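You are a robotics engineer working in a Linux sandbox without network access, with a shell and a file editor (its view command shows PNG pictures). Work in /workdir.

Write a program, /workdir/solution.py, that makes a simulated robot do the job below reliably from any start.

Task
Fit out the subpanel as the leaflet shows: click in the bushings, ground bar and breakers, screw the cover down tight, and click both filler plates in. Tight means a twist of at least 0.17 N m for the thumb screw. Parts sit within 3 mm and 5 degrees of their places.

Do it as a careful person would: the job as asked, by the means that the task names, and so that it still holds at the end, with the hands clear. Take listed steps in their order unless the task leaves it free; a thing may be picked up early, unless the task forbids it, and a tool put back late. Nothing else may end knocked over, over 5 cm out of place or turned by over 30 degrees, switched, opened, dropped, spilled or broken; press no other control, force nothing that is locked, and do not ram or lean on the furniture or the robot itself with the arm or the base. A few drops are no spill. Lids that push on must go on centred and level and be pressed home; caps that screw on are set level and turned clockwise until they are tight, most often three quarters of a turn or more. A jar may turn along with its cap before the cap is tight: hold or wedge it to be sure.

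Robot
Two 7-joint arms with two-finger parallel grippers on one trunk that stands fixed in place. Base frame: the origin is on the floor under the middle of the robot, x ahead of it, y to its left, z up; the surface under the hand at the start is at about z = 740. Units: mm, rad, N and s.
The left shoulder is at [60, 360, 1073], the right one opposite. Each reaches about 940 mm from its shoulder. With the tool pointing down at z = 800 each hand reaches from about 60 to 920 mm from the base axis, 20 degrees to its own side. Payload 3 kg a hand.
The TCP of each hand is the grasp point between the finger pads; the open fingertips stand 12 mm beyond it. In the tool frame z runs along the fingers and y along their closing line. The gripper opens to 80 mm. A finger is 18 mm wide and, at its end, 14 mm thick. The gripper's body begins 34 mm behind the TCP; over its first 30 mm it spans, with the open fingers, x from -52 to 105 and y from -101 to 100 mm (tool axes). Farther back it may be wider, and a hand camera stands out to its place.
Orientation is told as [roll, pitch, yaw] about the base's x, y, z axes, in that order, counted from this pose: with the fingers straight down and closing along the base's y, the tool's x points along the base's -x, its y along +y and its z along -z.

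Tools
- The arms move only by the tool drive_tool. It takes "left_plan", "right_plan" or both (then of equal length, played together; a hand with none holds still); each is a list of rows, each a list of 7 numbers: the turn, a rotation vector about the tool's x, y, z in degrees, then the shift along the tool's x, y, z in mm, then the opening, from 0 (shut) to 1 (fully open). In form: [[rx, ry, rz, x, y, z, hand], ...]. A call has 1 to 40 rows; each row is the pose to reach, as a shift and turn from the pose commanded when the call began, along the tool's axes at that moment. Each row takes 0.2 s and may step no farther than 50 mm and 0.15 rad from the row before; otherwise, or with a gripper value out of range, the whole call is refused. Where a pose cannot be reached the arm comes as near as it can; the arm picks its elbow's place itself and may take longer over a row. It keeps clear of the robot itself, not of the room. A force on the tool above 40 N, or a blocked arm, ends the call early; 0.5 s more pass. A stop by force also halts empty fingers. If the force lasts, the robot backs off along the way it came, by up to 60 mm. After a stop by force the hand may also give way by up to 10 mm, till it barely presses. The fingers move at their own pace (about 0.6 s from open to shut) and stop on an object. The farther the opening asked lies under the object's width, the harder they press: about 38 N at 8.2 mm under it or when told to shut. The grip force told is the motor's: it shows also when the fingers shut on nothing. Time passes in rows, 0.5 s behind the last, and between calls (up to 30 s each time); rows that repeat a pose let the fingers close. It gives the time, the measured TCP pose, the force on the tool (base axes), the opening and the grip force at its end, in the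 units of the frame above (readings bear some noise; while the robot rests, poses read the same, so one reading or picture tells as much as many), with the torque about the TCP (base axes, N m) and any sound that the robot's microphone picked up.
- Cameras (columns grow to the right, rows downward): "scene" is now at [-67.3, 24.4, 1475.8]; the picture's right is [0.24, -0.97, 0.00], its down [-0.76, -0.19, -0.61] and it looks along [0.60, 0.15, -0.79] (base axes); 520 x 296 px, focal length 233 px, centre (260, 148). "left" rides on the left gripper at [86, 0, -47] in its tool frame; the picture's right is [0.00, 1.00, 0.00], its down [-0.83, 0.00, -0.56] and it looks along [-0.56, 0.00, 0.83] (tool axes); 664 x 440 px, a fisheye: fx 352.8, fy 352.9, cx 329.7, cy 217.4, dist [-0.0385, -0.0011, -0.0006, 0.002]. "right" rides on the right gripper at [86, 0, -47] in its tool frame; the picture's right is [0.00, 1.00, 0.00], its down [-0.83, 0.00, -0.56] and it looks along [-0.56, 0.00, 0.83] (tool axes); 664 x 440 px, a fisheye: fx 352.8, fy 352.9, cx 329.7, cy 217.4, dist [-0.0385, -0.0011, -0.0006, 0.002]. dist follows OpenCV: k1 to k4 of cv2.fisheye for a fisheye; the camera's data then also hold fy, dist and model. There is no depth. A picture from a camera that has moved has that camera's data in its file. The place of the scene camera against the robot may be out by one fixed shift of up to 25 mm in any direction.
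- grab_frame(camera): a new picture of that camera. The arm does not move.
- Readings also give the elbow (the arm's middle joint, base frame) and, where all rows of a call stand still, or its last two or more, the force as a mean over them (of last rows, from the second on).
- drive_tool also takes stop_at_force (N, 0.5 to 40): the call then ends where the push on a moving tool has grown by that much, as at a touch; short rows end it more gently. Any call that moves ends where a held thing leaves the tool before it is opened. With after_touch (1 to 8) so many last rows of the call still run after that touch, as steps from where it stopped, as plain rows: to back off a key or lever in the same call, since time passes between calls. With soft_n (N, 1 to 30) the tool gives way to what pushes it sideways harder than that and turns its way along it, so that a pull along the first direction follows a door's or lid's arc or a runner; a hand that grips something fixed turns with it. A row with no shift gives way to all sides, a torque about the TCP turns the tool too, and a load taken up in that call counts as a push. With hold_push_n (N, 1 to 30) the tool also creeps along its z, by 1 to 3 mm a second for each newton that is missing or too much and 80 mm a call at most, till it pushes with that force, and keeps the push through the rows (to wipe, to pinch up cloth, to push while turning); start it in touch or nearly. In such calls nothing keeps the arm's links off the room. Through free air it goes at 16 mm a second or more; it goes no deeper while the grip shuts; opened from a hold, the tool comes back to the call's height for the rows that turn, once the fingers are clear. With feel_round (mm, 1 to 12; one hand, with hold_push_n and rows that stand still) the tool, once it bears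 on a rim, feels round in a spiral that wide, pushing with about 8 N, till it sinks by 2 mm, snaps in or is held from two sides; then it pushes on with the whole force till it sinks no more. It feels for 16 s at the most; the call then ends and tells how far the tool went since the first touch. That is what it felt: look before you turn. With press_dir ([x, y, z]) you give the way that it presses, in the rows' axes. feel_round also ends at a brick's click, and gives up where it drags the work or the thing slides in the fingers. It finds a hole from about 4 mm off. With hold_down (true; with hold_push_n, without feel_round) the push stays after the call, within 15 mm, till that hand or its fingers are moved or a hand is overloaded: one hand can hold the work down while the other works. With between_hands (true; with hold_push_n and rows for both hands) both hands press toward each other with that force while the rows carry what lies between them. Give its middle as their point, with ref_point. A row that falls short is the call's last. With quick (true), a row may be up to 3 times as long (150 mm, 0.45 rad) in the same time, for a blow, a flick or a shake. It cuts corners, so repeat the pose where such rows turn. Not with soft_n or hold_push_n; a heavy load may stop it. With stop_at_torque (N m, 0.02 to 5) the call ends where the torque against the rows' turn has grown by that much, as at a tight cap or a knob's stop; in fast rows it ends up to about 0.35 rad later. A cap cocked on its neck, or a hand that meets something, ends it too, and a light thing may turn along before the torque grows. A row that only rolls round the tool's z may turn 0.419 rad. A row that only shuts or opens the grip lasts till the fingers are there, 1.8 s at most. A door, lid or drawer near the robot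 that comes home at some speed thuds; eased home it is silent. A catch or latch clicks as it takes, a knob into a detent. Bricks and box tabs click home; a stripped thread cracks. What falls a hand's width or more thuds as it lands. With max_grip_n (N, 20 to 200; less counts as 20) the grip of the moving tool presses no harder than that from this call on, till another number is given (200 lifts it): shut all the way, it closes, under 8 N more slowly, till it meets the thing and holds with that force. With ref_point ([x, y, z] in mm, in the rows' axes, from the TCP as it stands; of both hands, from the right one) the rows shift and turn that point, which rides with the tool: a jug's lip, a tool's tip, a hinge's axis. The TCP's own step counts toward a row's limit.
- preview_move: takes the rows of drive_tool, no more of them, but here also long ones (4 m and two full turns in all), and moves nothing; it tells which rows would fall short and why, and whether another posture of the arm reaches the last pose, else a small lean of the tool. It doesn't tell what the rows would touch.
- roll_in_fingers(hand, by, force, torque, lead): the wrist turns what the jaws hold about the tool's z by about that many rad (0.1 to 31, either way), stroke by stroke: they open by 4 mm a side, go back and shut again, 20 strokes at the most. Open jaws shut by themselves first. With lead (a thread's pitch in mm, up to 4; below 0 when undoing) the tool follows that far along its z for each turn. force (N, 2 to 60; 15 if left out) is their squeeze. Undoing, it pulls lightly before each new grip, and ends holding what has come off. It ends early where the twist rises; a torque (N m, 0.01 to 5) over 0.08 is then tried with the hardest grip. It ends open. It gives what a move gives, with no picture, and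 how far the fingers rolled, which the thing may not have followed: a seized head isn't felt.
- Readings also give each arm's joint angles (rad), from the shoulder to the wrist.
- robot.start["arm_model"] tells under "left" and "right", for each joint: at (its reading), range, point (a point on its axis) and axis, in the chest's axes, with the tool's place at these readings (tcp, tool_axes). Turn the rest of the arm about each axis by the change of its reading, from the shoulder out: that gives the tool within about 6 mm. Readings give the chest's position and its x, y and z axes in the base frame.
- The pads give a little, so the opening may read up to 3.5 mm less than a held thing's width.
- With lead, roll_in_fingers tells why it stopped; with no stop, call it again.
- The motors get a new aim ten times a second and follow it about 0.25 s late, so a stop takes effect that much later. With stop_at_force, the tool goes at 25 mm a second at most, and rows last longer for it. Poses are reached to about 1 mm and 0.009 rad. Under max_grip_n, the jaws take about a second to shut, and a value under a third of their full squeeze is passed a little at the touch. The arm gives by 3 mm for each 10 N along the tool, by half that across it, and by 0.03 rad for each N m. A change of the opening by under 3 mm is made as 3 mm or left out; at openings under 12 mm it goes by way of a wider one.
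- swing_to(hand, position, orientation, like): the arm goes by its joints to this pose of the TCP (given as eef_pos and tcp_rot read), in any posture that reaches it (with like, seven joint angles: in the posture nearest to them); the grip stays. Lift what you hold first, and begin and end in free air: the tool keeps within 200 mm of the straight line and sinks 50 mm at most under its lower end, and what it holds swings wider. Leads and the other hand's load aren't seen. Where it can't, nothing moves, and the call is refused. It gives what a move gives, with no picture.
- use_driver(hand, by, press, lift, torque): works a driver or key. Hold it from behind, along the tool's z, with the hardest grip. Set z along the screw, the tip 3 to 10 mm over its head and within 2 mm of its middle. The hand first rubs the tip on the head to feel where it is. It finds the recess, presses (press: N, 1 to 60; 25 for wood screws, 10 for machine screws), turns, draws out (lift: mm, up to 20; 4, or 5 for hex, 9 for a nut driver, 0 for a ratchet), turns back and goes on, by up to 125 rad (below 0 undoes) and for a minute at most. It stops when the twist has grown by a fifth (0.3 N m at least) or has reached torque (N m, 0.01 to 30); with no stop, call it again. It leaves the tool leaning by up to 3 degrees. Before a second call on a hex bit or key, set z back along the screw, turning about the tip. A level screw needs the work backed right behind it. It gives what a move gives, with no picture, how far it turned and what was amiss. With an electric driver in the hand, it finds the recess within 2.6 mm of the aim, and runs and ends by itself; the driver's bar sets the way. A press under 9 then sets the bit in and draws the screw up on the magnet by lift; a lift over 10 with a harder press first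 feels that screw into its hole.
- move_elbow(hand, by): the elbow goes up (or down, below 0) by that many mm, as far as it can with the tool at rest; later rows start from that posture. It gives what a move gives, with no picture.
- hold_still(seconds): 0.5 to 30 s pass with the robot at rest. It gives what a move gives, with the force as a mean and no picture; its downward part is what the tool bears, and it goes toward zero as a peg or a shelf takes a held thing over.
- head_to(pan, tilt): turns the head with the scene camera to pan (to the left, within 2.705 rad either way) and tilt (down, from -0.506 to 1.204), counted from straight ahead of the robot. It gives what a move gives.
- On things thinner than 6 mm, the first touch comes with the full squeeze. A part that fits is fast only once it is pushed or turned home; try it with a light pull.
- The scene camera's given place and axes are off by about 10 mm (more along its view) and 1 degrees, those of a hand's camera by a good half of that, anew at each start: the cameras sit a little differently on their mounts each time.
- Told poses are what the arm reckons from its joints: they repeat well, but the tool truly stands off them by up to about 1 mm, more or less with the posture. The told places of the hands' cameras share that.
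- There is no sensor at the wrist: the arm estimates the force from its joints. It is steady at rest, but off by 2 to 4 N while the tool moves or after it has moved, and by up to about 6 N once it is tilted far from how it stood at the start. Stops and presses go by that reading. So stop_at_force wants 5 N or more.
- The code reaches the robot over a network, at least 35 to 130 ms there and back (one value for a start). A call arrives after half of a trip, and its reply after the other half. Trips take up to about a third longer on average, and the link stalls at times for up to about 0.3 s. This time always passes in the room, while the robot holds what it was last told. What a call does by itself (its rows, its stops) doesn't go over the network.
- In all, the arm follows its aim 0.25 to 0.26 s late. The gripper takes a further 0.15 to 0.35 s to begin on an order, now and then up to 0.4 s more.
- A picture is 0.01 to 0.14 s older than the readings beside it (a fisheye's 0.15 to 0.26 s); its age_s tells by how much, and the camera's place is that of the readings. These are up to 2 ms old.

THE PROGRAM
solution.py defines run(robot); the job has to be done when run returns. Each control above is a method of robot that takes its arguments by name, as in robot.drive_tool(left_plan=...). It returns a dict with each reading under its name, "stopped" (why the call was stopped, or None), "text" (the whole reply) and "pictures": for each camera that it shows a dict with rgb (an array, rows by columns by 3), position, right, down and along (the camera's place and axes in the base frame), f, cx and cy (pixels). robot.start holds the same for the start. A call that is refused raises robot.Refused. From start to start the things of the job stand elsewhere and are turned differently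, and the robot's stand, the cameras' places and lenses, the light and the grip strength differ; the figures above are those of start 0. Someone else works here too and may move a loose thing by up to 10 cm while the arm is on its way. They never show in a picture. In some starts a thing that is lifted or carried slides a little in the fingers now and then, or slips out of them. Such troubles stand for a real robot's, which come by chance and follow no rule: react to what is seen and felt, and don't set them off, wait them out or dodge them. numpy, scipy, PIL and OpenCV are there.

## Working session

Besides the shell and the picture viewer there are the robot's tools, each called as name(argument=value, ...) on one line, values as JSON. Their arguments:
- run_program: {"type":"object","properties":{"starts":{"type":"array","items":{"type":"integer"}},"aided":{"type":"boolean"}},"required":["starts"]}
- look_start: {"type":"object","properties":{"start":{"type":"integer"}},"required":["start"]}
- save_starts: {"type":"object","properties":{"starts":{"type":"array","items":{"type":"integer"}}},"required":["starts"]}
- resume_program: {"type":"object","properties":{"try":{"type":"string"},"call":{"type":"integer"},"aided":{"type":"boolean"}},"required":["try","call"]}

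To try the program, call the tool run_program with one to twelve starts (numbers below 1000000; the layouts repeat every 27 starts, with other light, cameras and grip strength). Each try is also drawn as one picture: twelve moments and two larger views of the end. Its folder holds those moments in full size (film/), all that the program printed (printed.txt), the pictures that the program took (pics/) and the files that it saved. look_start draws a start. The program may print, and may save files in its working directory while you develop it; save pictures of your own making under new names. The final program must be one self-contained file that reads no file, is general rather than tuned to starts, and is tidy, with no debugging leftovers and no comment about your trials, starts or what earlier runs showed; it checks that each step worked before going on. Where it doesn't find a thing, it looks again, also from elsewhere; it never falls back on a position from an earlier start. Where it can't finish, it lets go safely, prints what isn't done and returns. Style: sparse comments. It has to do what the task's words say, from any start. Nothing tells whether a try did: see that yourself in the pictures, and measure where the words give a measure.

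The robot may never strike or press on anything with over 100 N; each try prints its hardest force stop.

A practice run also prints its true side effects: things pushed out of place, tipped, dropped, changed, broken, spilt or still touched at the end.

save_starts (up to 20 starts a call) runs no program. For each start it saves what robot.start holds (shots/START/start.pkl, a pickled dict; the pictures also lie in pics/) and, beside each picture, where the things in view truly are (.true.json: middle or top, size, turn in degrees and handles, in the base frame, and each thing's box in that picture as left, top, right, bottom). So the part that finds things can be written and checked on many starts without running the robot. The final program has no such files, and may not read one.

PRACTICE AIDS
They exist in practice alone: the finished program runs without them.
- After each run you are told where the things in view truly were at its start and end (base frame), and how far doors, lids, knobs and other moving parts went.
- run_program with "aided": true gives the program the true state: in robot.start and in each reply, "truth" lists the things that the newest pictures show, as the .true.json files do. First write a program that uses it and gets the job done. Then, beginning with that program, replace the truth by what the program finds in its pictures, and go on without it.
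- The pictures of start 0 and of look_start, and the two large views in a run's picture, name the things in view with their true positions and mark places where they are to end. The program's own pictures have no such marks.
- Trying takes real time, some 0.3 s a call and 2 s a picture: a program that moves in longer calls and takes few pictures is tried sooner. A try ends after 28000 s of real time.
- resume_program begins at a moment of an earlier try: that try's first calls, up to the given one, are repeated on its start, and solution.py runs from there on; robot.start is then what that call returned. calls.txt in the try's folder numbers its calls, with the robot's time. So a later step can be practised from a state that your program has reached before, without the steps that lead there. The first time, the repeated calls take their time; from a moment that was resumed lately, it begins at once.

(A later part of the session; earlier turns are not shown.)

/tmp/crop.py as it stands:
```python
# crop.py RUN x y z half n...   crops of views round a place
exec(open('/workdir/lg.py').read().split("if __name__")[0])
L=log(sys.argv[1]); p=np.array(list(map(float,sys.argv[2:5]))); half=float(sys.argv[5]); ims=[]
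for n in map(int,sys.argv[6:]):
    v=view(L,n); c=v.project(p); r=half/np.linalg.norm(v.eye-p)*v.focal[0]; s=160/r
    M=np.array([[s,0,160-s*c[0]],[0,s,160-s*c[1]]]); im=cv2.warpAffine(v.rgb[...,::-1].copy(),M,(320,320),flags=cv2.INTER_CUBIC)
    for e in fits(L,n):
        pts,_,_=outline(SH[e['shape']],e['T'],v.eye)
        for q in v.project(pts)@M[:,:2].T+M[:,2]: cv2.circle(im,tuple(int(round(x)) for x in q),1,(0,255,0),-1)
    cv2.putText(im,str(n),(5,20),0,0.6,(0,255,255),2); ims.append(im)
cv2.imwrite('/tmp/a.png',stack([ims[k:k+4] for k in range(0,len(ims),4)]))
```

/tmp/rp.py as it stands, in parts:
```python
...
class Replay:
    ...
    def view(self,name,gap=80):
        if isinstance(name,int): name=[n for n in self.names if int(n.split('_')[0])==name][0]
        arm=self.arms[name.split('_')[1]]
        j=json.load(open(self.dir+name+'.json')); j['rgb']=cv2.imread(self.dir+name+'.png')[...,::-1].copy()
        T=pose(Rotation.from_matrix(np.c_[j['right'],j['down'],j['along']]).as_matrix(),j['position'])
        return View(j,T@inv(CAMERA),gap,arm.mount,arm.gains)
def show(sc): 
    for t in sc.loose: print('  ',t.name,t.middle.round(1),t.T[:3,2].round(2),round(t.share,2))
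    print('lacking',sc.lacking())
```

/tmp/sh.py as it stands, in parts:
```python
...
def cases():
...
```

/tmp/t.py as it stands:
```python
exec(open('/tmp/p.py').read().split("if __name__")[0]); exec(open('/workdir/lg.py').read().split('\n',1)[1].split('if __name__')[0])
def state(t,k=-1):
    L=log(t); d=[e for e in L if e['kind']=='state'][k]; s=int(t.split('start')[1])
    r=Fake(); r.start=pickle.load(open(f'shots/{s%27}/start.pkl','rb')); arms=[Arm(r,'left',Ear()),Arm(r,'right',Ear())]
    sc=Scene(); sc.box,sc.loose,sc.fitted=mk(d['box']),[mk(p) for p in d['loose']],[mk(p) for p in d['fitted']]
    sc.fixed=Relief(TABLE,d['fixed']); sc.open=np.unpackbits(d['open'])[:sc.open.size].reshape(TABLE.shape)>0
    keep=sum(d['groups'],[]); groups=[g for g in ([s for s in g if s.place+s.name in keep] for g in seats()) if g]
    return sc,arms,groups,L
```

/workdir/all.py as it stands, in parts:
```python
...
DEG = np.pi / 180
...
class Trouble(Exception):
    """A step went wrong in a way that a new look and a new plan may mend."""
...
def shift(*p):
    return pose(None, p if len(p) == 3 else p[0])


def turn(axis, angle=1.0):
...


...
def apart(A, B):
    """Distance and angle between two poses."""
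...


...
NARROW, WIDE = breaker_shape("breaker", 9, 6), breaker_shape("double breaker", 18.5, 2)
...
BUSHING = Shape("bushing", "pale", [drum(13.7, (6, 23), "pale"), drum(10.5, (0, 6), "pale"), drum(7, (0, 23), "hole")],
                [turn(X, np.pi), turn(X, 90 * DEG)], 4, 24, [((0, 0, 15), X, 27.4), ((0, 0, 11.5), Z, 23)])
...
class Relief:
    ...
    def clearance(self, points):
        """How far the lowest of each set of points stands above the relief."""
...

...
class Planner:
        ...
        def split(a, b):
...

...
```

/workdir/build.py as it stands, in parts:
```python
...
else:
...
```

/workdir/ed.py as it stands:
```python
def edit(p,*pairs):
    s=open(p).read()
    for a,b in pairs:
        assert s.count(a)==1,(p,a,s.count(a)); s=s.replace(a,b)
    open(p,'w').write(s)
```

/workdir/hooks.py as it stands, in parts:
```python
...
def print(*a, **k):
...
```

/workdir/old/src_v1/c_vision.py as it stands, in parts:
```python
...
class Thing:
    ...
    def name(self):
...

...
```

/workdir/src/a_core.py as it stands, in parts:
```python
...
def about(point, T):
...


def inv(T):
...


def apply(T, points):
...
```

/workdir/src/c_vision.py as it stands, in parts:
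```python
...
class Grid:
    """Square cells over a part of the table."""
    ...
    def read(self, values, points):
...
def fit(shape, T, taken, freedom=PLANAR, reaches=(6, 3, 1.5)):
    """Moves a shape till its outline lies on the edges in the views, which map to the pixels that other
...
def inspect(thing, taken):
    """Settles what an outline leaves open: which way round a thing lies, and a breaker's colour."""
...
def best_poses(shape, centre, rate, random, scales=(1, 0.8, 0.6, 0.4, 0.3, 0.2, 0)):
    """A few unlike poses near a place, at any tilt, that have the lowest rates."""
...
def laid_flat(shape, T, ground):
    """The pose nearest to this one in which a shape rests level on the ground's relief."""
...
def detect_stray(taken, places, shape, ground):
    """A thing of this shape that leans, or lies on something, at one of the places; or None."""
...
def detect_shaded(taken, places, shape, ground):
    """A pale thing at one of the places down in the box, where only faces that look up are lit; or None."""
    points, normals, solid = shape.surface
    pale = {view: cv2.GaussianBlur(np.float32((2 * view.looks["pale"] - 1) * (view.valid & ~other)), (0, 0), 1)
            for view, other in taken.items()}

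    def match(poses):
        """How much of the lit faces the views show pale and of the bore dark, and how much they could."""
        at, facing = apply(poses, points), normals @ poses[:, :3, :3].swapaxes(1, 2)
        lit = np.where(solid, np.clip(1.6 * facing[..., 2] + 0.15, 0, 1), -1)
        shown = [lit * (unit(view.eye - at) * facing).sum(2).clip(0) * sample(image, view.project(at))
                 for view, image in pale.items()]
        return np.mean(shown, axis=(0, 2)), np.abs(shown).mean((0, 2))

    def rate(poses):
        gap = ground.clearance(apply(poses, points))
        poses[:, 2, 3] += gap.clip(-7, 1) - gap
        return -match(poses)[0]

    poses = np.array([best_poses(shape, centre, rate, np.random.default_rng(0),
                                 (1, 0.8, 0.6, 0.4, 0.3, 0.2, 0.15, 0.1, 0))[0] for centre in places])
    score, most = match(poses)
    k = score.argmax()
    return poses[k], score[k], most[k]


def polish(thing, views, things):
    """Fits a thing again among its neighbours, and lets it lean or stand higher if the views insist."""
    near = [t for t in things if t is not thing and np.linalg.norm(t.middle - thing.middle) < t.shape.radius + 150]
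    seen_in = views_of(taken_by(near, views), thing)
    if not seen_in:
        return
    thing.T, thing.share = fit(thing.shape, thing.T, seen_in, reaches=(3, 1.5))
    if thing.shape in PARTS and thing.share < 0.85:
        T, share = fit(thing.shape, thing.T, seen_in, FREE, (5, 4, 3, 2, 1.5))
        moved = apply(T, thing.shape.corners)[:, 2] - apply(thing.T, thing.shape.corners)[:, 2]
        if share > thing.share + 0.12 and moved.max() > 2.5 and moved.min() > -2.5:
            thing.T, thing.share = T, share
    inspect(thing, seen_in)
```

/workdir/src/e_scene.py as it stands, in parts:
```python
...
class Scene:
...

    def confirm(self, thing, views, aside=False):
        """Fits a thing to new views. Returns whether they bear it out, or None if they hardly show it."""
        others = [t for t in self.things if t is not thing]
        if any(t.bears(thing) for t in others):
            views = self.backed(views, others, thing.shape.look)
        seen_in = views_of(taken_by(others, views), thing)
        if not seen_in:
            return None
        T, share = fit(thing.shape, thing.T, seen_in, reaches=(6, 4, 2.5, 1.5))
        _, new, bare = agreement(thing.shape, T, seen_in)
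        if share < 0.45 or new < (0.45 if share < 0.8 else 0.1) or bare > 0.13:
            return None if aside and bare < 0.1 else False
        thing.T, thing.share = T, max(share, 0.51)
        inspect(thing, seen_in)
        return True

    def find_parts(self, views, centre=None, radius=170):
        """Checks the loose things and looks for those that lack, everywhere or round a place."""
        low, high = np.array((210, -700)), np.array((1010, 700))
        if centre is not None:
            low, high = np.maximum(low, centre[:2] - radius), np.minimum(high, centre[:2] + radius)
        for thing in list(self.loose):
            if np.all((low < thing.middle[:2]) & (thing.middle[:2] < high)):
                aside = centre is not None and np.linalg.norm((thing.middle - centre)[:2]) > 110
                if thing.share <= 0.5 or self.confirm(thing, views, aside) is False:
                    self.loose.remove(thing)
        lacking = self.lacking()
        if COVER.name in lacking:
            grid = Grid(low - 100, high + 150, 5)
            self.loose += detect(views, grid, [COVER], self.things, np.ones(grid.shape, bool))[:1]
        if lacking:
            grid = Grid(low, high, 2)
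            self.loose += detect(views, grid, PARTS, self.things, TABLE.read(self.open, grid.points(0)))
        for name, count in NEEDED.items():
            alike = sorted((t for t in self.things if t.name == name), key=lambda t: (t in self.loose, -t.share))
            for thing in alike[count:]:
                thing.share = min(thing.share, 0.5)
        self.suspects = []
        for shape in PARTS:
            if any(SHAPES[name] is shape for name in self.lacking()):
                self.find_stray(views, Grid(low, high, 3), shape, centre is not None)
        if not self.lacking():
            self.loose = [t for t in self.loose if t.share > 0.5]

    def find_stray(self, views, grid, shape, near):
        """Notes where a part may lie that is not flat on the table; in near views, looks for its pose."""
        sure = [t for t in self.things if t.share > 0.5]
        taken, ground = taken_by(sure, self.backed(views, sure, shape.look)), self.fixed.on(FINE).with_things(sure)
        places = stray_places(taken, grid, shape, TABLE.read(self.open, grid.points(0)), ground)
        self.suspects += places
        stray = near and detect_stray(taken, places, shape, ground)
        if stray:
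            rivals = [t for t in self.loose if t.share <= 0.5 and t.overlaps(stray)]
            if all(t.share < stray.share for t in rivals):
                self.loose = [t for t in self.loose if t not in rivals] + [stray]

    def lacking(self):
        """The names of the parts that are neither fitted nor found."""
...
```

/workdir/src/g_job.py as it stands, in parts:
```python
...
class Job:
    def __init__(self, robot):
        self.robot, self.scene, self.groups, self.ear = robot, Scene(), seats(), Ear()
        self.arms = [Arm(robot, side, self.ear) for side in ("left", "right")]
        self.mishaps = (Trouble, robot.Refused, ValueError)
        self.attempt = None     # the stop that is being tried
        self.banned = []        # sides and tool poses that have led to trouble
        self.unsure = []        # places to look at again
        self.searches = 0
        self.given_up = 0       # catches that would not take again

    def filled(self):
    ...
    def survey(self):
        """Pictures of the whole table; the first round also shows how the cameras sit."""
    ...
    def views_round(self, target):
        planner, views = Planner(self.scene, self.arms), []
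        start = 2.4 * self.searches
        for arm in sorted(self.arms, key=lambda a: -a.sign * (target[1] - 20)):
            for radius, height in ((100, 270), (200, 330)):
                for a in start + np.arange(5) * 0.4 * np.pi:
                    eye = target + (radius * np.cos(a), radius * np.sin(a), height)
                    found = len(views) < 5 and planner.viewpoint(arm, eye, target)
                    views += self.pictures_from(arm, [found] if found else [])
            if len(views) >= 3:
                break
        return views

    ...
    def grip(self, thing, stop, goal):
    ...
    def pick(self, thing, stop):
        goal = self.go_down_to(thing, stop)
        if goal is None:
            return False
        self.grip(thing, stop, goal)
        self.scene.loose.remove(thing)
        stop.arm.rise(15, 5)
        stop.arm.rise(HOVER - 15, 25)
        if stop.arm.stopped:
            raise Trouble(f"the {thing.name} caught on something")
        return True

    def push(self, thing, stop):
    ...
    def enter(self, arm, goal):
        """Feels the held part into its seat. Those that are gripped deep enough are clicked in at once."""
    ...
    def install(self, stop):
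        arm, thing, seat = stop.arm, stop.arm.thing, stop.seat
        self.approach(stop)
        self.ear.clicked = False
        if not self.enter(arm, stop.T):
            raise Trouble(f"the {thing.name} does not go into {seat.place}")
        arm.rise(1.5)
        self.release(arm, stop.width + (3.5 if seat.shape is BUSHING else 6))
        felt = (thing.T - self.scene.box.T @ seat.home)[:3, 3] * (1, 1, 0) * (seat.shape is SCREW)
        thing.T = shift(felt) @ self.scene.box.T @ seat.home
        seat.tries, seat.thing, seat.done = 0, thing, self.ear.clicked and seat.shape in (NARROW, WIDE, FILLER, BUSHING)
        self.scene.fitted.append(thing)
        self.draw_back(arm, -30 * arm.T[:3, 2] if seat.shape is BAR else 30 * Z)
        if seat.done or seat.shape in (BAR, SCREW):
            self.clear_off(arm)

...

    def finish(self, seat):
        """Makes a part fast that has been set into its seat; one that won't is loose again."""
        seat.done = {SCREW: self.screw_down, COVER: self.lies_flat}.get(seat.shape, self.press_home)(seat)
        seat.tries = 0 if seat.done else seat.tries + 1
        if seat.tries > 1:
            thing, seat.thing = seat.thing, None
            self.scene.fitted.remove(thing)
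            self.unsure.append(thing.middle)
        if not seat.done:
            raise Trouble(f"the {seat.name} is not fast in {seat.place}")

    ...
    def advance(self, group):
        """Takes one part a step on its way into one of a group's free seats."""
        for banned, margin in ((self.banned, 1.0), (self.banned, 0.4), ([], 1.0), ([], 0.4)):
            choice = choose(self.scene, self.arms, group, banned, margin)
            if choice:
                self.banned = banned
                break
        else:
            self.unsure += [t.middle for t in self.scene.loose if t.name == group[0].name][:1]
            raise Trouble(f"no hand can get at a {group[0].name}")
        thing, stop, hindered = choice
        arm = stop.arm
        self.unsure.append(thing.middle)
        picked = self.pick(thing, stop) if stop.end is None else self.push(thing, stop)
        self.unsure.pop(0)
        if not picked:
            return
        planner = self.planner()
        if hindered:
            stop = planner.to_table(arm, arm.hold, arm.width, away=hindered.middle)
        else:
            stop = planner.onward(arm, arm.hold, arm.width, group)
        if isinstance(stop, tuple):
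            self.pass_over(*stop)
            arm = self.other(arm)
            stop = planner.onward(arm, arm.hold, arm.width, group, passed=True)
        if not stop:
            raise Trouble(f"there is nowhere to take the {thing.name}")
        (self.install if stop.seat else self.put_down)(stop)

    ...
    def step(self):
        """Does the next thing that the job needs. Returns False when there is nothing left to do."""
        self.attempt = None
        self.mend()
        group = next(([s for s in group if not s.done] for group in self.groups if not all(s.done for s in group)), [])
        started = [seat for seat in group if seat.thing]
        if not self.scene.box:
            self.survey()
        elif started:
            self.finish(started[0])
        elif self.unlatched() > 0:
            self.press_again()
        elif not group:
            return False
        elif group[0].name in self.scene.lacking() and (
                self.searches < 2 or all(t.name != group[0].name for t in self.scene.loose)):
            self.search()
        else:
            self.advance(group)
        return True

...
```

```bash
cd /workdir; cat hooks.py; sed -n 1,140p src/f_plan.py
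```

```text
# ---- development hooks
import pickle, time, traceback, zlib, base64, os
np.set_printoptions(precision=1, suppress=True, linewidth=170)
QUIET = False; LOG = []; STATE = {'calls': 0, 'pics': 0, 'truth': [], 'time': 0}
class Proxy:
    def __init__(self, robot): self._r = robot; self.start = robot.start; self.Refused = robot.Refused
    def __getattr__(self, name):
        def call(**k):
            STATE['calls'] += 1
            try: r = getattr(self._r, name)(**k)
            except self._r.Refused as e:
                STATE['calls'] -= 1; QUIET or print('   refused', name, str(e)[:60], k.get('hand'), np.array(k.get('position', [])), np.array(k.get('like', []))); raise
            STATE['time'] = r.get('time', STATE['time']); STATE['text'] = r['text']
            if name == 'grab_frame': STATE['truth'] = r.get('truth') or []
            for l in r['text'].splitlines():
                if 'heard' in l or 'out of reach' in l or 'stopped' in l and 'as much as was asked' not in l: print(f'      [{STATE["calls"]}] {name}', l.split('; the commanded')[0][:150], np.array(r[k['hand'] + '_eef_pos']) if 'hand' in k else '')
            return r
        return call
_look = Arm.look
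def look(self):
    v = _look(self); STATE['pics'] += 1; STATE['view'] = v
    LOG.append(dict(kind='view', n=STATE['pics'], call=STATE['calls'], side=self.side, told=v.told.copy(), tool=v.tool, gap=v.gap, mount=self.mount, focal=v.focal, centre=v.centre, dist=v.dist, gains=self.gains, truth=STATE['truth']))
    return v
Arm.look = look
def pack(t): return (t.shape.name, t.T.copy(), t.colour, t.share)
def note(self, tag, thing, T, value, E):
    txt = f'   [{STATE["calls"]}|{STATE["pics"]}] {tag} {value if not isinstance(value, float) else round(value, 2)} '
    txt += f'{E[:3, 3]} {rotvec(E) / DEG}' if tag not in ('press', 'touch', 'roll', 'twist') else f'{apply(inv(self.scene.box.T), E[:3, 3])}'
    if T is not None:
        LOG.append(dict(kind='fit', tag=tag, n=STATE['pics'], shape=thing.shape.name, T=T, before=thing.T.copy(), E=E, things=[pack(t) for t in self.scene.things if t is not thing]))
        if STATE['truth'] and tag != 'box':
            m = apply(T, thing.shape.middle); u = min(STATE['truth'], key=lambda u: np.linalg.norm(u['centre'] - m)); txt += f' truth-est {u["centre"] - m} tilt {u["tilt"]}'
    print(txt[:230] if tag not in ('roll', 'twist') else txt)
Job.note = note
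def dump(job):
    sc = job.scene; names = [[s.place + s.name for s in g if not s.done] for g in job.groups]
    return dict(box=pack(sc.box), loose=[pack(t) for t in sc.loose], fitted=[pack(t) for t in sc.fitted], fixed=sc.fixed.heights.astype(np.float16), open=np.packbits(sc.open), groups=names,
                arms=[(a.mount, a.offset, a.opening, a.gains) for a in job.arms], calls=STATE['calls'])
def restore(job, d):
    SH = {s.name: s for s in PARTS + [BOX, COVER]}; mk = lambda p: Thing(SH[p[0]], p[1], p[2], p[3]); sc = job.scene
    sc.box, sc.loose, sc.fitted = mk(d['box']), [mk(p) for p in d['loose']], [mk(p) for p in d['fitted']]
    sc.fixed = Relief(TABLE, d['fixed']); sc.open = np.unpackbits(d['open'])[:sc.open.size].reshape(TABLE.shape) > 0
    keep = sum(d['groups'], []); job.groups = [g for g in ([s for s in g if s.place + s.name in keep] for g in job.groups) if g]
    for a, (m, o, g, *w) in zip(job.arms, d['arms']): a.mount, a.offset, a.opening, a.gains = m, o, g, (w or [np.ones(3)])[0]
    STATE['calls'] = d['calls']
class Done(BaseException): pass
_advance = Job.advance
def advance(self, group):
    LOG.append(dict(kind='state', **dump(self)))
    STATE['steps'] = STATE.get('steps', 0) + 1
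    if STATE['steps'] > STEPS or group[0].shape.name == UNTIL: raise Done
    print(f'== call {STATE["calls"]} t={STATE["time"]:.0f} wall={time.time() - STATE["t0"]:.0f}', group[0].name)
    _advance(self, group)
Job.advance = advance
def wrap(name):
    f = getattr(Job, name)
    def g(self, *a, **k):
        st = [s for s in a if isinstance(s, Stop)][-1]
        print(f'  {name}', a[0].name if name in ('pick', 'push') else '', st.arm.side, st.T[:3, 3].round(), 'tilt', int(np.arccos(np.clip(-st.T[2, 2], -1, 1)) / DEG), 'w', st.width, st.seat.place if st.seat else '' if st.end is None else (st.opening, (st.end - st.T)[:3, 3]))
        return f(self, *a, **k)
    setattr(Job, name, g)
for n in ('pick', 'push', 'put_down', 'pass_over', 'install'): wrap(n)
def make_job(robot):
    STATE['t0'] = time.time(); d = None
    if RESUME and robot.start['time'] > 1:
        res = pickle.loads(zlib.decompress(base64.b64decode(RESUME))); d = res[min(res, key=lambda t: abs(t - robot.start['time']))]
        robot.start.setdefault('arm_model', d['arm_model'])
    job = Job(Proxy(robot))
    if d: restore(job, d)
    if SKIP: job.groups = [g for g in job.groups if g[0].shape.name not in SKIP]
    return job
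def main(job): job.run()
def run(robot):
    job = make_job(robot)
    try: main(job)
    except Done: pass
    except Exception: traceback.print_exc(file=__import__('sys').stdout)
    print('END call', STATE['calls'], 't', STATE['time'], 'wall', round(time.time() - STATE['t0']), 'caught', job.ear.caught, 'MB', __import__('resource').getrusage(0).ru_maxrss // 1024)
    pickle.dump(LOG, open('log.pkl', 'wb'))

_print = print
def print(*a, **k):
    import io
    b = io.StringIO(); _print(*a, file=b); line = b.getvalue(); open('full.txt', 'a').write(line)
    if not line.startswith(('  ', '==')) or line.startswith('  File'): _print(f'{STATE["calls"]}', line, end='')


# ---------------------------------------------------------------- grasps and seats

HOVER = 125.0
PLAY = 9.0
FAR = 850.0     # from a shoulder; what is pushed farther may be lost
RANDOM = np.random.default_rng(0)
HAND_POINTS = np.vstack([solid.skin(9 if solid is not HAND[-1] else 16) for solid in HAND])
HAND_CORNERS = np.vstack([solid.corners for solid in HAND[:3]])
BALL_POINTS = unit([p for p in itertools.product((-1, 0, 1), (-1, 0, 1), (-1, 0)) if any(p)])


@functools.lru_cache(None)
def finger_points(gap):
    return np.vstack([solid.skin(4.5) for solid in finger_solids(gap)])


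def from_above(tips, x=0.0, y=0.0, flip=0):
    """The tool pointing down on a part and closing along its y, with the fingertips at that height."""
    return shift(x, y, tips + 12) @ turn(Z, flip * np.pi) @ pose(DOWN)


# The grasps that leave room for the fingers at each part's seat, with the width that they hold.
FITTING = {
    NARROW: [(from_above(41.7, 2, flip=flip), 42) for flip in (0, 1)],
    WIDE: [(from_above(41.7, flip=flip), 42) for flip in (0, 1)],
    BUSHING: [(from_above(18), 27.4)],
    BAR: [(from_above(8, x), 10) for x in (0, -8, 8)],
    SCREW: [(from_above(19.5), 24)],
    FILLER: [(from_above(8.3, 2.5, flip=flip), 24) for flip in (0, 1)],
    COVER: [(from_above(21.3, y=-45, flip=flip), 14) for flip in (0, 1)],
}
# The grasps by which a second hand may take a part over.
TAKING = {**FITTING, COVER: [], SCREW: [(from_above(17), 24)], BUSHING: [(from_above(12), 27.4)],
          FILLER: [*FITTING[FILLER], (from_above(10.5, flip=0.5), 5)],
          BAR: [(from_above(4, x), 10) for x in (-15, 15, -30, 30, -42, 42)]}


@functools.lru_cache(None)
def grasps(shape):
    """Tool poses in the shape's frame, with their widths, their costs, and a number shared by similar ones."""
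    pad = np.array(list(itertools.product(np.arange(-8, 9, 2), [0], np.arange(-5, 12, 2))), np.float32)
    offsets = np.array([shift(-x, 0, -z) for x in (-6, -3, 0, 3, 6) for z in (-1, 2, 4, 6, 8, 10, 12.5)])
    rows = [(T, width, 0.1 * k, -1 - k) for k, (T, width) in enumerate(FITTING[shape])]
    ways = itertools.product(shape.pinches, (0, np.pi), np.arange(0, 360, 7.5) * DEG)
    for kind, ((centre, line, width), flip, angle) in enumerate(ways):
        lengthwise, on_a_rim = shape.round and line is Z, shape is FILLER and width > 40
        if shape.round and (angle > 8 * DEG if lengthwise else flip):
            continue
        across = np.roll(line, 1)
        poses = pose(np.c_[np.cross(line, across), line, across], centre) @ turn(Z, flip) @ turn(Y, angle) @ offsets
        touch = np.array([shape.depth(apply(poses, pad + side * (width / 2 - 0.5) * Y)) < 0 for side in (1, -1)])
        for T, sides in zip(poses, touch.transpose(1, 0, 2)):
            if sides.sum(1).min() >= 6 - 2 * lengthwise and sides.sum() >= (12 if on_a_rim else 20):
                contact = np.vstack([pad[side] for side in sides]).mean(0)
                lever = (apply(inv(T), shape.middle) - contact) * (1, 0, 1)
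                cost = 40 / sides.sum() + 0.02 * np.linalg.norm(lever) + 0.03 * np.linalg.norm(contact - 3 * Z)
                cost += 0.4 * shape.round * np.clip(np.abs(pad[sides[0], 0]).max() * abs(T[2, 2]) - 4, 0, 4)
                cost += lengthwise * (1 + 0.12 * np.linalg.norm(T[:2, 3]))
                rows.append((T, width, cost, kind))
    return [np.array(column) for column in zip(*rows)]


@dataclasses.dataclass(eq=False)
class Seat:
    name: str           # of the part that goes there
    shape: Shape
    place: str
    home: np.ndarray    # the part's pose there, in the box's frame
    ways: list = (np.eye(4),)   # poses in which it may be brought in, from home
    thing: Thing = None
    done: bool = False
    tries: int = 0      # at making the thing in it fast


def seats():
    """The leaflet's steps, as groups of seats that may be filled in any order."""
    spins = [turn(Z, a * DEG) for a in (90, -90, 80, -80, 100, -100)]
    bushings = [Seat(BUSHING.name, BUSHING, f"hole {k + 1}", shift(x, y, 4.5), spins)
                for k, (x, y) in enumerate(KNOCKOUTS)]
    bar = Seat(BAR.name, BAR, "its clips", shift(0, -75, 11), list(shift(0, -1, 0) @ turn(X, -12 * DEG) @ BAR.alike))
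    breakers = [Seat(f"{colour} {shape.name}", shape, f"slot {slots[0] + 1}", shift(SLOTS[list(slots)].mean(), 0, 26))
                for colour, shape, slots in BREAKERS]
    cover = Seat(COVER.name, COVER, "the box", shift(0, 0, 61))
    screws = [Seat(SCREW.name, SCREW, f"corner {k + 1}", shift(x, y, 58), list(shift(0, 0, 4) @ SCREW.alike))
              for k, (x, y) in enumerate(CORNERS)]
    fillers = [Seat(FILLER.name, FILLER, f"slot {k + 1}", shift(SLOTS[k], 0, 65.5)) for k in (10, 11)]
    return [bushings, *([seat] for seat in (bar, *breakers, cover)), screws, *([seat] for seat in fillers)]


# ---------------------------------------------------------------- planning

@dataclasses.dataclass(eq=False)
class Stop:
    """A tool pose for an arm, with the pose and posture from which it is approached, and the thing in hand."""
    arm: object
    T: np.ndarray
    before: np.ndarray
    q: np.ndarray
    cost: float
    hold: np.ndarray = None     # the thing's pose in the tool's frame
    width: float = 0.0
    opening: float = 0.0        # of the fingers, when clear of the thing
    seat: Seat = None
    end: np.ndarray = None      # of a push


def awkwardness(poses):
    return 1.2 * np.arccos((-poses[..., 2, 2]).clip(-1, 1)) ** 2


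def in_chunks(order, size, most):
    return [order[k:k + size] for k in range(0, min(len(order), most), size)]


def hands_apart(A, gap_a, B, gap_b):
    """How much two hands have to spare beyond a safe distance."""
    spare = np.inf
    for (T, gap), (U, other_gap) in (((A, gap_a), (B, gap_b)), ((B, gap_b), (A, gap_a))):
        fingers, body = (apply(inv(U) @ T, points) for points in (finger_points(gap), HAND_POINTS))
        for points, solids, safe in ((fingers, finger_solids(other_gap), 2.5), (fingers, HAND, 6), (body, HAND, 8)):
            spare = min(spare, min(solid.depth(points).min() for solid in solids) - safe)
    return spare


def arms_apart(arm, q, other, other_q):
    """The gap between two arms, for postures of the first."""
    def balls(kinematics, postures):
        centres, radii = kinematics.balls(postures)
        hand = apply(kinematics.forward(postures)[0], [(0, -65, -70), (0, 65, -70), (85, 0, -65), (0, 0, -15)])
        return np.concatenate([centres, hand], axis=1), np.r_[radii, 55, 55, 30, 35]
    (a, ra), (b, rb) = balls(arm.kinematics, q), balls(other.kinematics, np.atleast_2d(other_q))
    gaps = np.linalg.norm(a[:, :, None] - b[:, None], axis=3) - ra[:, None] - rb
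    return gaps[:, :-4].min((1, 2)), gaps.min((1, 2))


def planar(places, spins):
    T = np.tile(np.eye(4), (len(places), 1, 1))
    T[:, :2, :2] = np.moveaxis([[spins.real, -spins.imag], [spins.imag, spins.real]], 2, 0)
```

```bash
cd /workdir; export OMP_NUM_THREADS=1; cat /tmp/sl.py; python /tmp/sl.py | tail -60; cat /tmp/b2.py; cat /tmp/b1.py
```

```text
import glob,re,numpy as np
for f in sorted(glob.glob('/workdir/runs/0[2-9]*/full.txt')):
    ls=open(f).read().splitlines()
    if any('DROP' in l for l in ls): continue
    for i,l in enumerate(ls):
        if 'slipped out' in l:
            prev=[m for m in ls[:i] if m.startswith(('  pick','  install','  put_down','  pass_over'))][-1]
            why=[m for m in ls[max(0,i-3):i] if 'left the tool' in m]
            look=[m for m in ls[i:] if '] look' in m][:1]
            print(f.split('/')[3][:3],f.split('start')[1].split('/')[0],l.split('slipped')[0][4:-1][-12:],'|',prev.split()[0],why[0].split()[1] if why else '','|',re.sub(r'\s+',' ',look[0].split('look')[1])[:-11] if look else '')
035 117 blue breaker | put_down swing_to |  [] [ 412.3 -304.7 843.9]
035 117 thumb screw | pick drive_tool |  [] [759. -49.6 786.1]
036 117 uble breaker | install swing_to |  [] [411.3 -43.8 938.7]
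038 117 red breaker | pick drive_tool |  [] [368.6 160.1 882.6]
038 117 llow breaker | pick drive_tool |  [] [ 369.8 -167.2 919.3]
038 119 uble breaker | pick drive_tool |  [] [ 731.4 -217.2 793.9]
039 125 ground bar | pick drive_tool |  [] [780. 221.3 853.3]
039 125 uble breaker | pick drive_tool |  [] [ 679.7 -329.5 795. ]
039 125 uble breaker | pick drive_tool |  [] [ 677.8 -327. 878.5]
039 125 blue breaker | install swing_to |  [] [355.4 102.4 924.3]
039 125 blue breaker | install swing_to |  [] [413.3 104.9 923.1]
039 130 uble breaker | install swing_to |  [] [399.2 95.5 939.9]
040 131 bushing | pick drive_tool |  [] [771.1 112.5 879.1]
040 131 uble breaker | pick drive_tool |  [] [ 633.6 -254.5 909.2]
040 131 llow breaker | put_down drive_tool |  [] [369.9 32.3 858.1]
040 134 uble breaker | put_down swing_to |  [] [406.7 67.4 893.6]
040 134 blue breaker | install swing_to |  ['blue breaker'] [ 609.6 -150.1 962.4]
040 135 ground bar | install swing_to |  [] [440.1 218. 904.4]
040 135 red breaker | pick drive_tool |  [] [309. -22.1 778.1]
040 154 thumb screw | pick drive_tool |  [] [ 613.8 -151. 863.3]
041 136 blue breaker | pick drive_tool |  [] [ 497.5 -572.3 880.9]
041 136 thumb screw | install swing_to |  [] [718.6 37.9 946.9]
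041 139 ground bar | install drive_tool |  [] [517.4 30.8 850.5]
041 139 red breaker | pick drive_tool |  [] [ 368.8 -137.7 794. ]
041 139 blue breaker | pick drive_tool |  [] [ 485.1 -236.2 771.8]
041 140 blue breaker | pick drive_tool |  [] [370.7 42.5 917.9]
044 141 ground bar | put_down drive_tool |  ['bushing', 'bushing', 'bushing', 'bushing'] [387.2 53.4 928.4]
044 141 ground bar | pick drive_tool |  ['bushing', 'bushing', 'bushing', 'bushing'] [370.4 40.4 854.2]
044 141 ground bar | pick drive_tool |  ['bushing', 'bushing', 'bushing', 'bushing'] [378.9 28.1 881.2]
045 149 bushing | install drive_tool |  [] [567.3 188.4 890.5]
045 149 bushing | pass_over drive_tool |  [] [399.1 178.3 885.5]
045 149 ground bar | put_down drive_tool |  [] [375.9 53.1 893.4]
045 149 uble breaker | put_down drive_tool |  [] [386.6 -33.7 879.3]
045 149 red breaker | put_down drive_tool |  [] [355.2 144.7 841.4]
045 149 llow breaker | pick drive_tool |  [] [350.1 -8.3 836.6]
045 149 blue breaker | put_down drive_tool |  [] [384. -27. 868.7]
045 149 blue breaker | pick drive_tool |  [] [369.4 36.6 881.8]
045 149 cover | pick drive_tool |  [] [665.5 414.1 861.3]
045 151 bushing | install drive_tool |  [] [ 601.6 -450.6 897.6]
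045 151 ground bar | pick drive_tool |  [] [735.9 201.4 871.9]
045 152 thumb screw | pick drive_tool |  [] [ 858.6 -214.7 850.2]
046 155 red breaker | pick drive_tool |  [] [ 764.8 -165.1 862.7]
046 155 llow breaker | pick drive_tool |  [] [ 425.9 -341.2 773.1]
046 155 llow breaker | pick drive_tool |  [] [ 426.7 -343.6 772.9]
046 155 cover | pick drive_tool |  [] [547.9 423.4 873. ]
046 155 thumb screw | install drive_tool |  [] [ 700.8 -274.3 898.2]
046 157 ground bar | put_down drive_tool |  ['red breaker'] [382.3 123.7 881.8]
046 157 uble breaker | pick drive_tool |  [] [ 704.2 -327.7 882.6]
046 157 uble breaker | put_down drive_tool |  [] [373. 45.8 861.9]
046 157 red breaker | put_down drive_tool |  [] [383.5 37.5 892.5]
046 157 red breaker | pick drive_tool |  [] [371.1 77.9 883.7]
046 157 llow breaker | install drive_tool |  [] [358.7 11. 924.4]
046 157 thumb screw | put_down drive_tool |  [] [ 400.9 -109.4 890.5]
046 157 blue breaker | put_down drive_tool |  [] [354. 73.4 814.3]
046 157 thumb screw | install drive_tool |  [] [ 497.7 -187.4 900.3]
046 157 filler plate | install drive_tool |  [] [ 660.4 -394.3 897. ]
046 157 filler plate | pick drive_tool |  [] [777.5 138.6 885.6]
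046 157 filler plate | install drive_tool |  [] [438.1 167.7 914.8]
046 157 filler plate | put_down  |  [] [372.3 41.5 757.2]
046 160 bushing | install drive_tool |  ['bushing'] [660.3 39.7 789.2]
exec(open('/tmp/b1.py').read().split("if __name__")[0])
for a in (38,65,70,189):
    sc,arms,groups,L=before('046_start160',250,(370,70)); vs=[view(L,n) for n in range(a,a+5)]; old=list(sc.loose)
    sc.find_parts(vs,np.array([660,40,789.])); print(a,sc.lacking(),[(t.name,t.T[:3,2].round(2),t.middle.round(1),round(t.share,2)) for t in sc.loose if t not in old])
    for t in [t for t in sc.loose if t not in old]:
        r=choose(sc,arms,groups[0]); print(r and (r[1].T.round(1)[:3,3],tilt(r[1].T)), sc.confirm(t,[view(L,221)]),t.middle,t.share)
exec(open('/tmp/t.py').read())
def before(run,call,drop=None):
    L=log(run); ks=[k for k,e in enumerate([e for e in L if e['kind']=='state']) if e['calls']<call]
    sc,arms,groups,L=state(run,ks[-1])
    if drop is not None: sc.loose.remove(min(sc.loose,key=lambda t:np.linalg.norm(t.middle[:2]-drop)))
    return sc,arms,groups,L
def patch(v,im,p,half=60,size=260):
    c=v.project(np.array(p,float)); r=half/np.linalg.norm(v.eye-p)*v.focal[0]; s=size/2/r
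    return cv2.warpAffine(np.ascontiguousarray(im),np.array([[s,0,size/2-s*c[0]],[0,s,size/2-s*c[1]]]),(size,size),flags=cv2.INTER_CUBIC)
if __name__=='__main__':
    sc,arms,groups,L=before('046_start160',250,(370,70)); vs=[view(L,n) for n in range(38,43)]; p=(656,32,762)
    b=sc.backed(vs,sc.things,'pale')
    cv2.imwrite('/tmp/a.png',stack([[patch(v,(255*(v.rgb/255)**.6).astype(np.uint8)[...,::-1],p) for v in vs],[patch(v,v.rgb.astype(np.uint8)[...,::-1],p) for v in b],[patch(v,classes(v)[::-1,::-1],p) for v in b]]))
    taken=taken_by(sc.things,b); T=shift(656,32,750.5); T,share=fit(BUSHING,T,taken,reaches=(4,2.5,1.5)); print(T[:3,3],share,agreement(BUSHING,T,taken))
```

```bash
cd /workdir; export OMP_NUM_THREADS=1; python - <<'E'
from ed import edit
edit('src/c_vision.py',
("""        gap = ground.clearance(apply(poses, points))
        poses[:, 2, 3] += gap.clip(-7, 1) - gap
""","""        gap = ground.clearance(apply(poses, points))
        poses[:, 2, 3] += gap.clip(-3 * poses[:, 2, 2] - 3.5, 1) - gap      # the neck may sink into a hole
"""),
("""    poses = np.array([best_poses(shape, centre, rate, np.random.default_rng(0),
                                 (1, 0.8, 0.6, 0.4, 0.3, 0.2, 0.15, 0.1, 0))[0] for centre in places])
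    score, most = match(poses)
    k = score.argmax()
    return poses[k], score[k], most[k]
""","""    poses = np.array([best_poses(shape, centre, rate, np.random.default_rng(0),
                                 (1, 0.8, 0.6, 0.4, 0.3, 0.2, 0.15, 0.1, 0))[0] for centre in places])
    score, most, T = max(zip(*match(poses), poses), key=lambda row: row[0])
    if score < max(0.04, 0.5 * most):
        return None
    level = laid_flat(shape, T, ground)
    return Thing(shape, about(apply(T, shape.middle), level @ inv(T) * 1) if False else T, share=0.51)
"""))
E
grep -n "^def about" -A6 src/a_core.py; grep -n "^def apart" -A6 src/a_core.py; grep -n "^def pose" -A12 src/a_core.py; grep -n "def picks" -A62 src/f_plan.py; grep -n "^def choose" -A70 src/f_plan.py
```

```text
52:def about(point, T):
53-    return shift(point) @ T @ shift(-np.asarray(point))
54-
55-
56-def inv(T):
57-    return np.linalg.inv(T)
58-
69:def apart(A, B):
70-    """Distance and angle between two poses."""
71-    return np.linalg.norm(A[:3, 3] - B[:3, 3]), np.linalg.norm(rotvec(inv(A) @ B))
72-
73-
74-def raised(T, height):
75-    return shift(0, 0, height) @ T
32:def pose(R=None, p=(0, 0, 0)):
33-    T = np.eye(4)
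34-    if R is not None:
35-        T[:3, :3] = R
36-    T[:3, 3] = p
37-    return T
38-
39-
40-def shift(*p):
41-    return pose(None, p if len(p) == 3 else p[0])
42-
43-
44-def turn(axis, angle=1.0):
335:    def picks(self, T, fitting=False):
336-        """Ways to take the thing up from a pose, the best first."""
337-        local, widths, costs, kinds = grasps(self.thing.shape)
338-        poses, index, turns = self.grips(T, fitting)
339-        cost, own = costs[index] + awkwardness(poses), self.own_relief(T)
340-        near = np.array([arm.kinematics.may_reach(poses) for arm in self.arms])
341-        cost[~near.any(0)] = np.inf
342-        for width in np.unique(widths):
343-            some = np.flatnonzero(np.isfinite(cost) & (widths[index] == width))
344-            cost[some] += self.crowding(poses[some], width + PLAY, own)
345-        picks = []
346-        for arm, within in zip(self.arms, near):
347-            order = np.argsort(cost)[:np.isfinite(cost).sum()]
348-            order = order[within[order]][:4000]
349-            groups = kinds[index[order]] * 100 + turns[order]
350-            rank = np.array([np.sum(groups[:k] == group) for k, group in enumerate(groups)], int)
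351-            for chosen in (order[rank == 0][:300], order[rank > 0][::-1][:300]):
352-                postures, strain = self.reach(arm, poses[chosen])
353-                strain += 0.001 * np.clip(-arm.sign * T[1, 3], 0, None)
354-                picks += [Stop(arm, poses[k], raised(poses[k], HOVER), q, cost[k] + extra, inv(local[index[k]]),
355-                               widths[index[k]], widths[index[k]] + PLAY)
356-                          for k, q, extra in zip(chosen, postures, strain) if np.isfinite(extra)]
357-                if np.isfinite(strain).sum() > 5:
358-                    break
359-        return sorted(picks, key=lambda pick: pick.cost)
360-
361-    def to_seat(self, arm, hold, width, seats):
362-        """The best way to bring the held thing into one of the seats, if its hold allows that."""
363-        shape = self.thing.shape
364-        if shape is not SCREW:
365-            spin = shape.alike if shape.round else [np.eye(4)]
366-            errors = [inv(T) @ S @ inv(hold) for T, w in FITTING[shape] for S in spin if abs(w - width) < 1]
367-            if not any(np.linalg.norm(rotvec(E)) < 0.09 and np.all(np.abs(E[:3, 3]) < (4, 3, 2.2)) for E in errors):
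368-                return None
369-        options = [(seat, self.scene.box.T @ seat.home @ T @ inv(hold)) for seat in seats for T in seat.ways]
370-        poses = np.array([T for _, T in options])
371-        postures, cost = self.reach(arm, poses)
372-        cost += np.array([0.02 * k for seat in seats for k in range(len(seat.ways))]) * (shape is not SCREW)
373-        if shape is SCREW:
374-            cost += self.crowding(poses, width + PLAY) + 2 * awkwardness(poses)
375-        k = cost.argmin()
376-        if np.isfinite(cost[k]):
377-            return Stop(arm, poses[k], raised(poses[k], HOVER), postures[k], cost[k], hold, width, width + PLAY,
378-                        options[k][0])
379-
380-    def direct(self, T, seats):
381-        """A pick from this pose that goes straight into a seat."""
382-        best, known = None, {}
383-        for pick in self.picks(T, fitting=True):
384-            key = (pick.arm, pick.hold.round(1).tobytes())
385-            if best and pick.cost > best.cost or key not in known and len(known) > 30:
386-                break
387-            if key not in known:
388-                known[key] = self.to_seat(pick.arm, pick.hold, pick.width, seats)
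389-            if known[key] and (not best or pick.cost + known[key].cost < best.cost):
390-                best = dataclasses.replace(pick, cost=pick.cost + known[key].cost)
391-        return best
392-
393-    def rests_for(self, hold, width, upright):
394-        """The ways of resting in which a hand with this hold can set the thing down, each with a cost."""
395-        shape, found = self.thing.shape, []
396-        for k, rest in enumerate(shape.rests[:1] if upright else shape.rests):
397-            for T in rest @ (shape.alike if shape.symmetry > 1 and abs(rest[2, 2]) < 0.9 else shape.alike[:1]):
704:def choose(scene, arms, seats, banned=(), margin=1.0):
705-    """The thing to handle next for these seats, its pick or push, and the thing it is to make room for, if any."""
706-    def clearing(things, goal):
707-        for thing in things:
708-            if thing not in seen and len(seen) < 12:
709-                other = Planner(scene, arms, thing, (), banned, margin)
710-                pick = other.moving(other.picks(thing.T))
711-                if pick:
712-                    return thing, pick, goal
713-                queue.append((other, goal))
714-                seen.append(thing)
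715-
716-    planners = [Planner(scene, arms, t, (), banned, margin) for t in scene.loose if t.name == seats[0].name]
717-    direct = [(pick, p.thing) for p in planners for pick in [p.direct(p.thing.T, seats)] if pick]
718-    if direct:
719-        pick, thing = min(direct, key=lambda option: option[0].cost)
720-        return thing, pick, None
721-    for planner in planners:
722-        pick = planner.first_pick(seats)
723-        if pick:
724-            return planner.thing, pick, None
725-    queue, seen = [(p, p.thing) for p in planners], [p.thing for p in planners]
726-    for planner, goal in queue:
727-        remote = planner.remoteness(flat(planner.thing.middle)) > FAR - 20
728-        choice = clearing(planner.blockers(lambda p: p.picks(p.thing.T)) + planner.neighbours(45) * bool(remote), goal)
729-        push = not choice and planner.push()
730-        choice = choice or push and (planner.thing, push, None) or clearing(planner.blockers(Planner.push), goal)
731-        if choice:
732-            return choice
```

```bash
cd /workdir; grep -n "^def detect_shaded" -A30 src/c_vision.py; grep -n "shaded" src/*.py
```

```text
596:def detect_shaded(taken, places, shape, ground):
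597-    """A pale thing at one of the places down in the box, where only faces that look up are lit; or None."""
598-    points, normals, solid = shape.surface
599-    pale = {view: cv2.GaussianBlur(np.float32((2 * view.looks["pale"] - 1) * (view.valid & ~other)), (0, 0), 1)
600-            for view, other in taken.items()}
601-
602-    def match(poses):
603-        """How much of the lit faces the views show pale and of the bore dark, and how much they could."""
604-        at, facing = apply(poses, points), normals @ poses[:, :3, :3].swapaxes(1, 2)
605-        lit = np.where(solid, np.clip(1.6 * facing[..., 2] + 0.15, 0, 1), -1)
606-        shown = [lit * (unit(view.eye - at) * facing).sum(2).clip(0) * sample(image, view.project(at))
607-                 for view, image in pale.items()]
608-        return np.mean(shown, axis=(0, 2)), np.abs(shown).mean((0, 2))
609-
610-    def rate(poses):
611-        gap = ground.clearance(apply(poses, points))
612-        poses[:, 2, 3] += gap.clip(-3 * poses[:, 2, 2] - 3.5, 1) - gap      # the neck may sink into a hole
613-        return -match(poses)[0]
614-
615-    poses = np.array([best_poses(shape, centre, rate, np.random.default_rng(0),
616-                                 (1, 0.8, 0.6, 0.4, 0.3, 0.2, 0.15, 0.1, 0))[0] for centre in places])
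617-    score, most, T = max(zip(*match(poses), poses), key=lambda row: row[0])
618-    if score < max(0.04, 0.5 * most):
619-        return None
620-    level = laid_flat(shape, T, ground)
621-    return Thing(shape, about(apply(T, shape.middle), level @ inv(T) * 1) if False else T, share=0.51)
622-
623-
624-def polish(thing, views, things):
625-    """Fits a thing again among its neighbours, and lets it lean or stand higher if the views insist."""
626-    near = [t for t in things if t is not thing and np.linalg.norm(t.middle - thing.middle) < t.shape.radius + 150]
src/c_vision.py:596:def detect_shaded(taken, places, shape, ground):
```

```bash
cd /workdir; export OMP_NUM_THREADS=1; python - <<'E'
from ed import edit
edit('src/c_vision.py',
("""    level = laid_flat(shape, T, ground)
    return Thing(shape, about(apply(T, shape.middle), level @ inv(T) * 1) if False else T, share=0.51)
""","""    level = laid_flat(shape, T, ground)
    if apart(T, level)[1] < 0.2:
        T = shift(apply(T - level, shape.middle)) @ level
    thing = Thing(shape, T, share=score / most - 0.3)
    inspect(thing, taken)
    return thing
"""))
edit('src/e_scene.py',
("""    def confirm(self, thing, views, aside=False):""",
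"""    def in_shade(self, shape, place):
        \"\"\"Whether this is a bushing down in the open box, where its outline doesn't show.\"\"\"
        x, y, z = np.abs(apply(inv(self.box.T), place))
        return shape is BUSHING and x < 156 and y < 96 and z < 60

    def confirm(self, thing, views, aside=False):"""),
("""        if not seen_in:
            return None
        T, share = fit(thing.shape, thing.T, seen_in, reaches=(6, 4, 2.5, 1.5))
""","""        if not seen_in or self.in_shade(thing.shape, thing.middle):
            return None
        T, share = fit(thing.shape, thing.T, seen_in, reaches=(6, 4, 2.5, 1.5))
"""),
("""                if thing.share <= 0.5 or self.confirm(thing, views, aside) is False:
""","""                unsure = thing.share <= 0.5 or self.in_shade(thing.shape, thing.middle) and not aside
                if unsure or self.confirm(thing, views, aside) is False:
"""),
("""        stray = near and detect_stray(taken, places, shape, ground)
""","""        lit, shaded = ([p for p in places if self.in_shade(shape, p) == inside] for inside in (False, True))
        stray = near and (detect_stray(taken, lit, shape, ground)
                          or shaded and detect_shaded(taken, shaded, shape, ground))
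"""))
edit('src/g_job.py',
("""        self.searches = 0
        self.given_up""","""        self.searches = 0
        self.bearing = 0.0      # from which to begin the next look round a place
        self.given_up"""),
("""        start = 2.4 * self.searches
""","""        self.bearing += 0.5
"""),
("for a in start + np.arange(5)","for a in self.bearing + np.arange(5)"),
("""        self.ear.clicked = False
        if not self.enter(arm, stop.T):
            raise Trouble(f"the {thing.name} does not go into {seat.place}")
""","""        self.ear.clicked = False
        try:
            if not self.enter(arm, stop.T):
                raise Trouble(f"the {thing.name} does not go into {seat.place}")
        except Lost:
            self.dropped_over = seat
            raise
"""),
("""        self.unsure = []        # places to look at again
""","""        self.unsure = []        # places to look at again
        self.dropped_over = None    # a seat into which a part may have fallen
"""),
("""    def finish(self, seat):""",
"""    def adopt_fallen(self, group):
        \"\"\"Counts a part as set in if it is seen in a free seat, or fell over one and is seen nowhere else.\"\"\"
        for seat in group:
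            shape, home = seat.shape, self.scene.box.T @ seat.home
            there = [t for t in self.scene.loose if t.name == seat.name
                     and any(np.all(np.array(apart(t.T @ A, home)) < (7, 0.25)) for A in shape.alike)]
            hidden = seat is self.dropped_over and seat.name in self.scene.lacking()
            if (there or hidden) and not seat.thing and not seat.tries:
                self.scene.loose = [t for t in self.scene.loose if t not in there]
                seat.thing = Thing(shape, home, seat.name.split()[0] if shape in (NARROW, WIDE) else None)
                self.scene.fitted.append(seat.thing)
        self.dropped_over = None

    def finish(self, seat):"""),
("""        started = [seat for seat in group if seat.thing]
        if not self.scene.box:
            self.survey()
        elif started:
""","""        if not self.scene.box:
            self.survey()
            return True
        self.adopt_fallen(group)
        started = [seat for seat in group if seat.thing]
        if started:
"""),
("""        picked = self.pick(thing, stop) if stop.end is None else self.push(thing, stop)
""","""        picked = self.pick(thing, stop) if stop.end is None else self.push(thing, stop)
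"""),
("""        self.grip(thing, stop, goal)
        self.scene.loose.remove(thing)
""","""        self.scene.loose.remove(thing)
        self.grip(thing, stop, goal)
"""))
E
python build.py; cat > /tmp/sh2.py <<'E'
exec(open('/tmp/sh.py').read().split("if __name__=='__main__':\n    ims")[0])
for run,L,n,p,sc,t in cases():
    vs=[view(L,k) for k in range(n-4,n+1)]; t0=time.time(); sc.loose=[u for u in sc.loose if u.shape is not BUSHING]; old=list(sc.loose)
    out=[]
    for neg in (0,1):
        sc.loose=list(old)
        if neg: sc.fitted.append(Thing(BUSHING,shift(t['centre'])@turn(X,t['tilt']*DEG)@shift(-BUSHING.middle)))
        if neg and t['tilt']>10: continue
        sc.find_stray(vs,Grid(p-170,p+170,3),BUSHING,True)
        out+=[[((u.middle-t['centre']).round(1),int(np.arccos(u.T[2,2].clip(-1,1))/DEG),round(float(u.share),2)) for u in sc.loose if u not in old]]
    print(run[-3:],n,t['centre'],t['tilt'],*out,flush=True)
E
timeout 570 python /tmp/sh2.py
```

```text
2809 lines
161 39 [661.0, 160.0, 757.0] 0 [(array([-0.1,  0.1, -1.1]), 0, 0.61)] []
163 37 [649.0, -15.0, 764.0] 90 [(array([  87.3, -107.3,  -12.5]), 0, 0.89)]
163 59 [649.0, -15.0, 764.0] 90 [(array([  87.1, -106.9,  -12.5]), 0, 0.87)]
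163 64 [649.0, -15.0, 764.0] 90 [(array([-0.3,  0.6,  0.2]), 89, 0.49)]
163 71 [662.0, -50.0, 761.0] 67 [(array([-1.8, -0.3, -0.6]), 89, 0.34)]
163 93 [662.0, -50.0, 761.0] 67 [(array([-2.3,  0.2,  0.4]), 89, 0.26)]
163 98 [662.0, -50.0, 761.0] 67 [(array([-2.2, -1. , -0.1]), 78, 0.22)]
163 195 [649.0, -16.0, 764.0] 90 [(array([110.3,  28. , -12.5]), 0, 0.89)]
163 218 [649.0, -16.0, 764.0] 90 [(array([-0.1,  1.7, -0.7]), 89, 0.5)]
163 223 [649.0, -16.0, 764.0] 90 [(array([-0. ,  0.4,  0.4]), 89, 0.53)]
163 265 [674.0, -80.0, 764.0] 90 [(array([-0.6,  0. , -1.4]), 89, 0.47)]
163 271 [674.0, -80.0, 764.0] 90 [(array([0.4, 1.5, 0.6]), 89, 0.56)]
163 276 [674.0, -80.0, 764.0] 90 [(array([ 0.4,  0.8, -0.2]), 90, 0.54)]
165 37 [661.0, 110.0, 757.0] 0 [(array([ 0.7,  1.1, -0.4]), 0, 0.57)] []
165 59 [661.0, 110.0, 757.0] 0 [(array([-0.4,  0.2, -0.8]), 0, 0.61)] []
165 66 [661.0, 110.0, 757.0] 0 [(array([  84.9, -232.9,    0.5]), 121, 0.68)] [(array([  84.9, -232.9,    0.5]), 121, 0.68)]
165 66 [661.0, 50.0, 757.0] 0 [(array([  84.9, -172.9,    0.5]), 121, 0.68)] [(array([  84.9, -172.9,    0.5]), 121, 0.68)]
160 42 (656, 32, 762) 0 [(array([-0.9,  1. , -0.7]), 0, 0.59)] []
160 69 (656, 32, 762) 0 [(array([-1. , -0.1, -0.9]), 0, 0.53)] []
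160 84 (656, 32, 762) 0 [(array([-144.5,    7.3,   -1.3]), 89, 0.42)] [(array([-144.3,    6. ,   -1.4]), 89, 0.42)]
```

```bash
cd /workdir; export OMP_NUM_THREADS=1; python /tmp/crop.py 046_start160 512 39 762 70 80 81 82 83 84; echo ok
```

```text
ok
```

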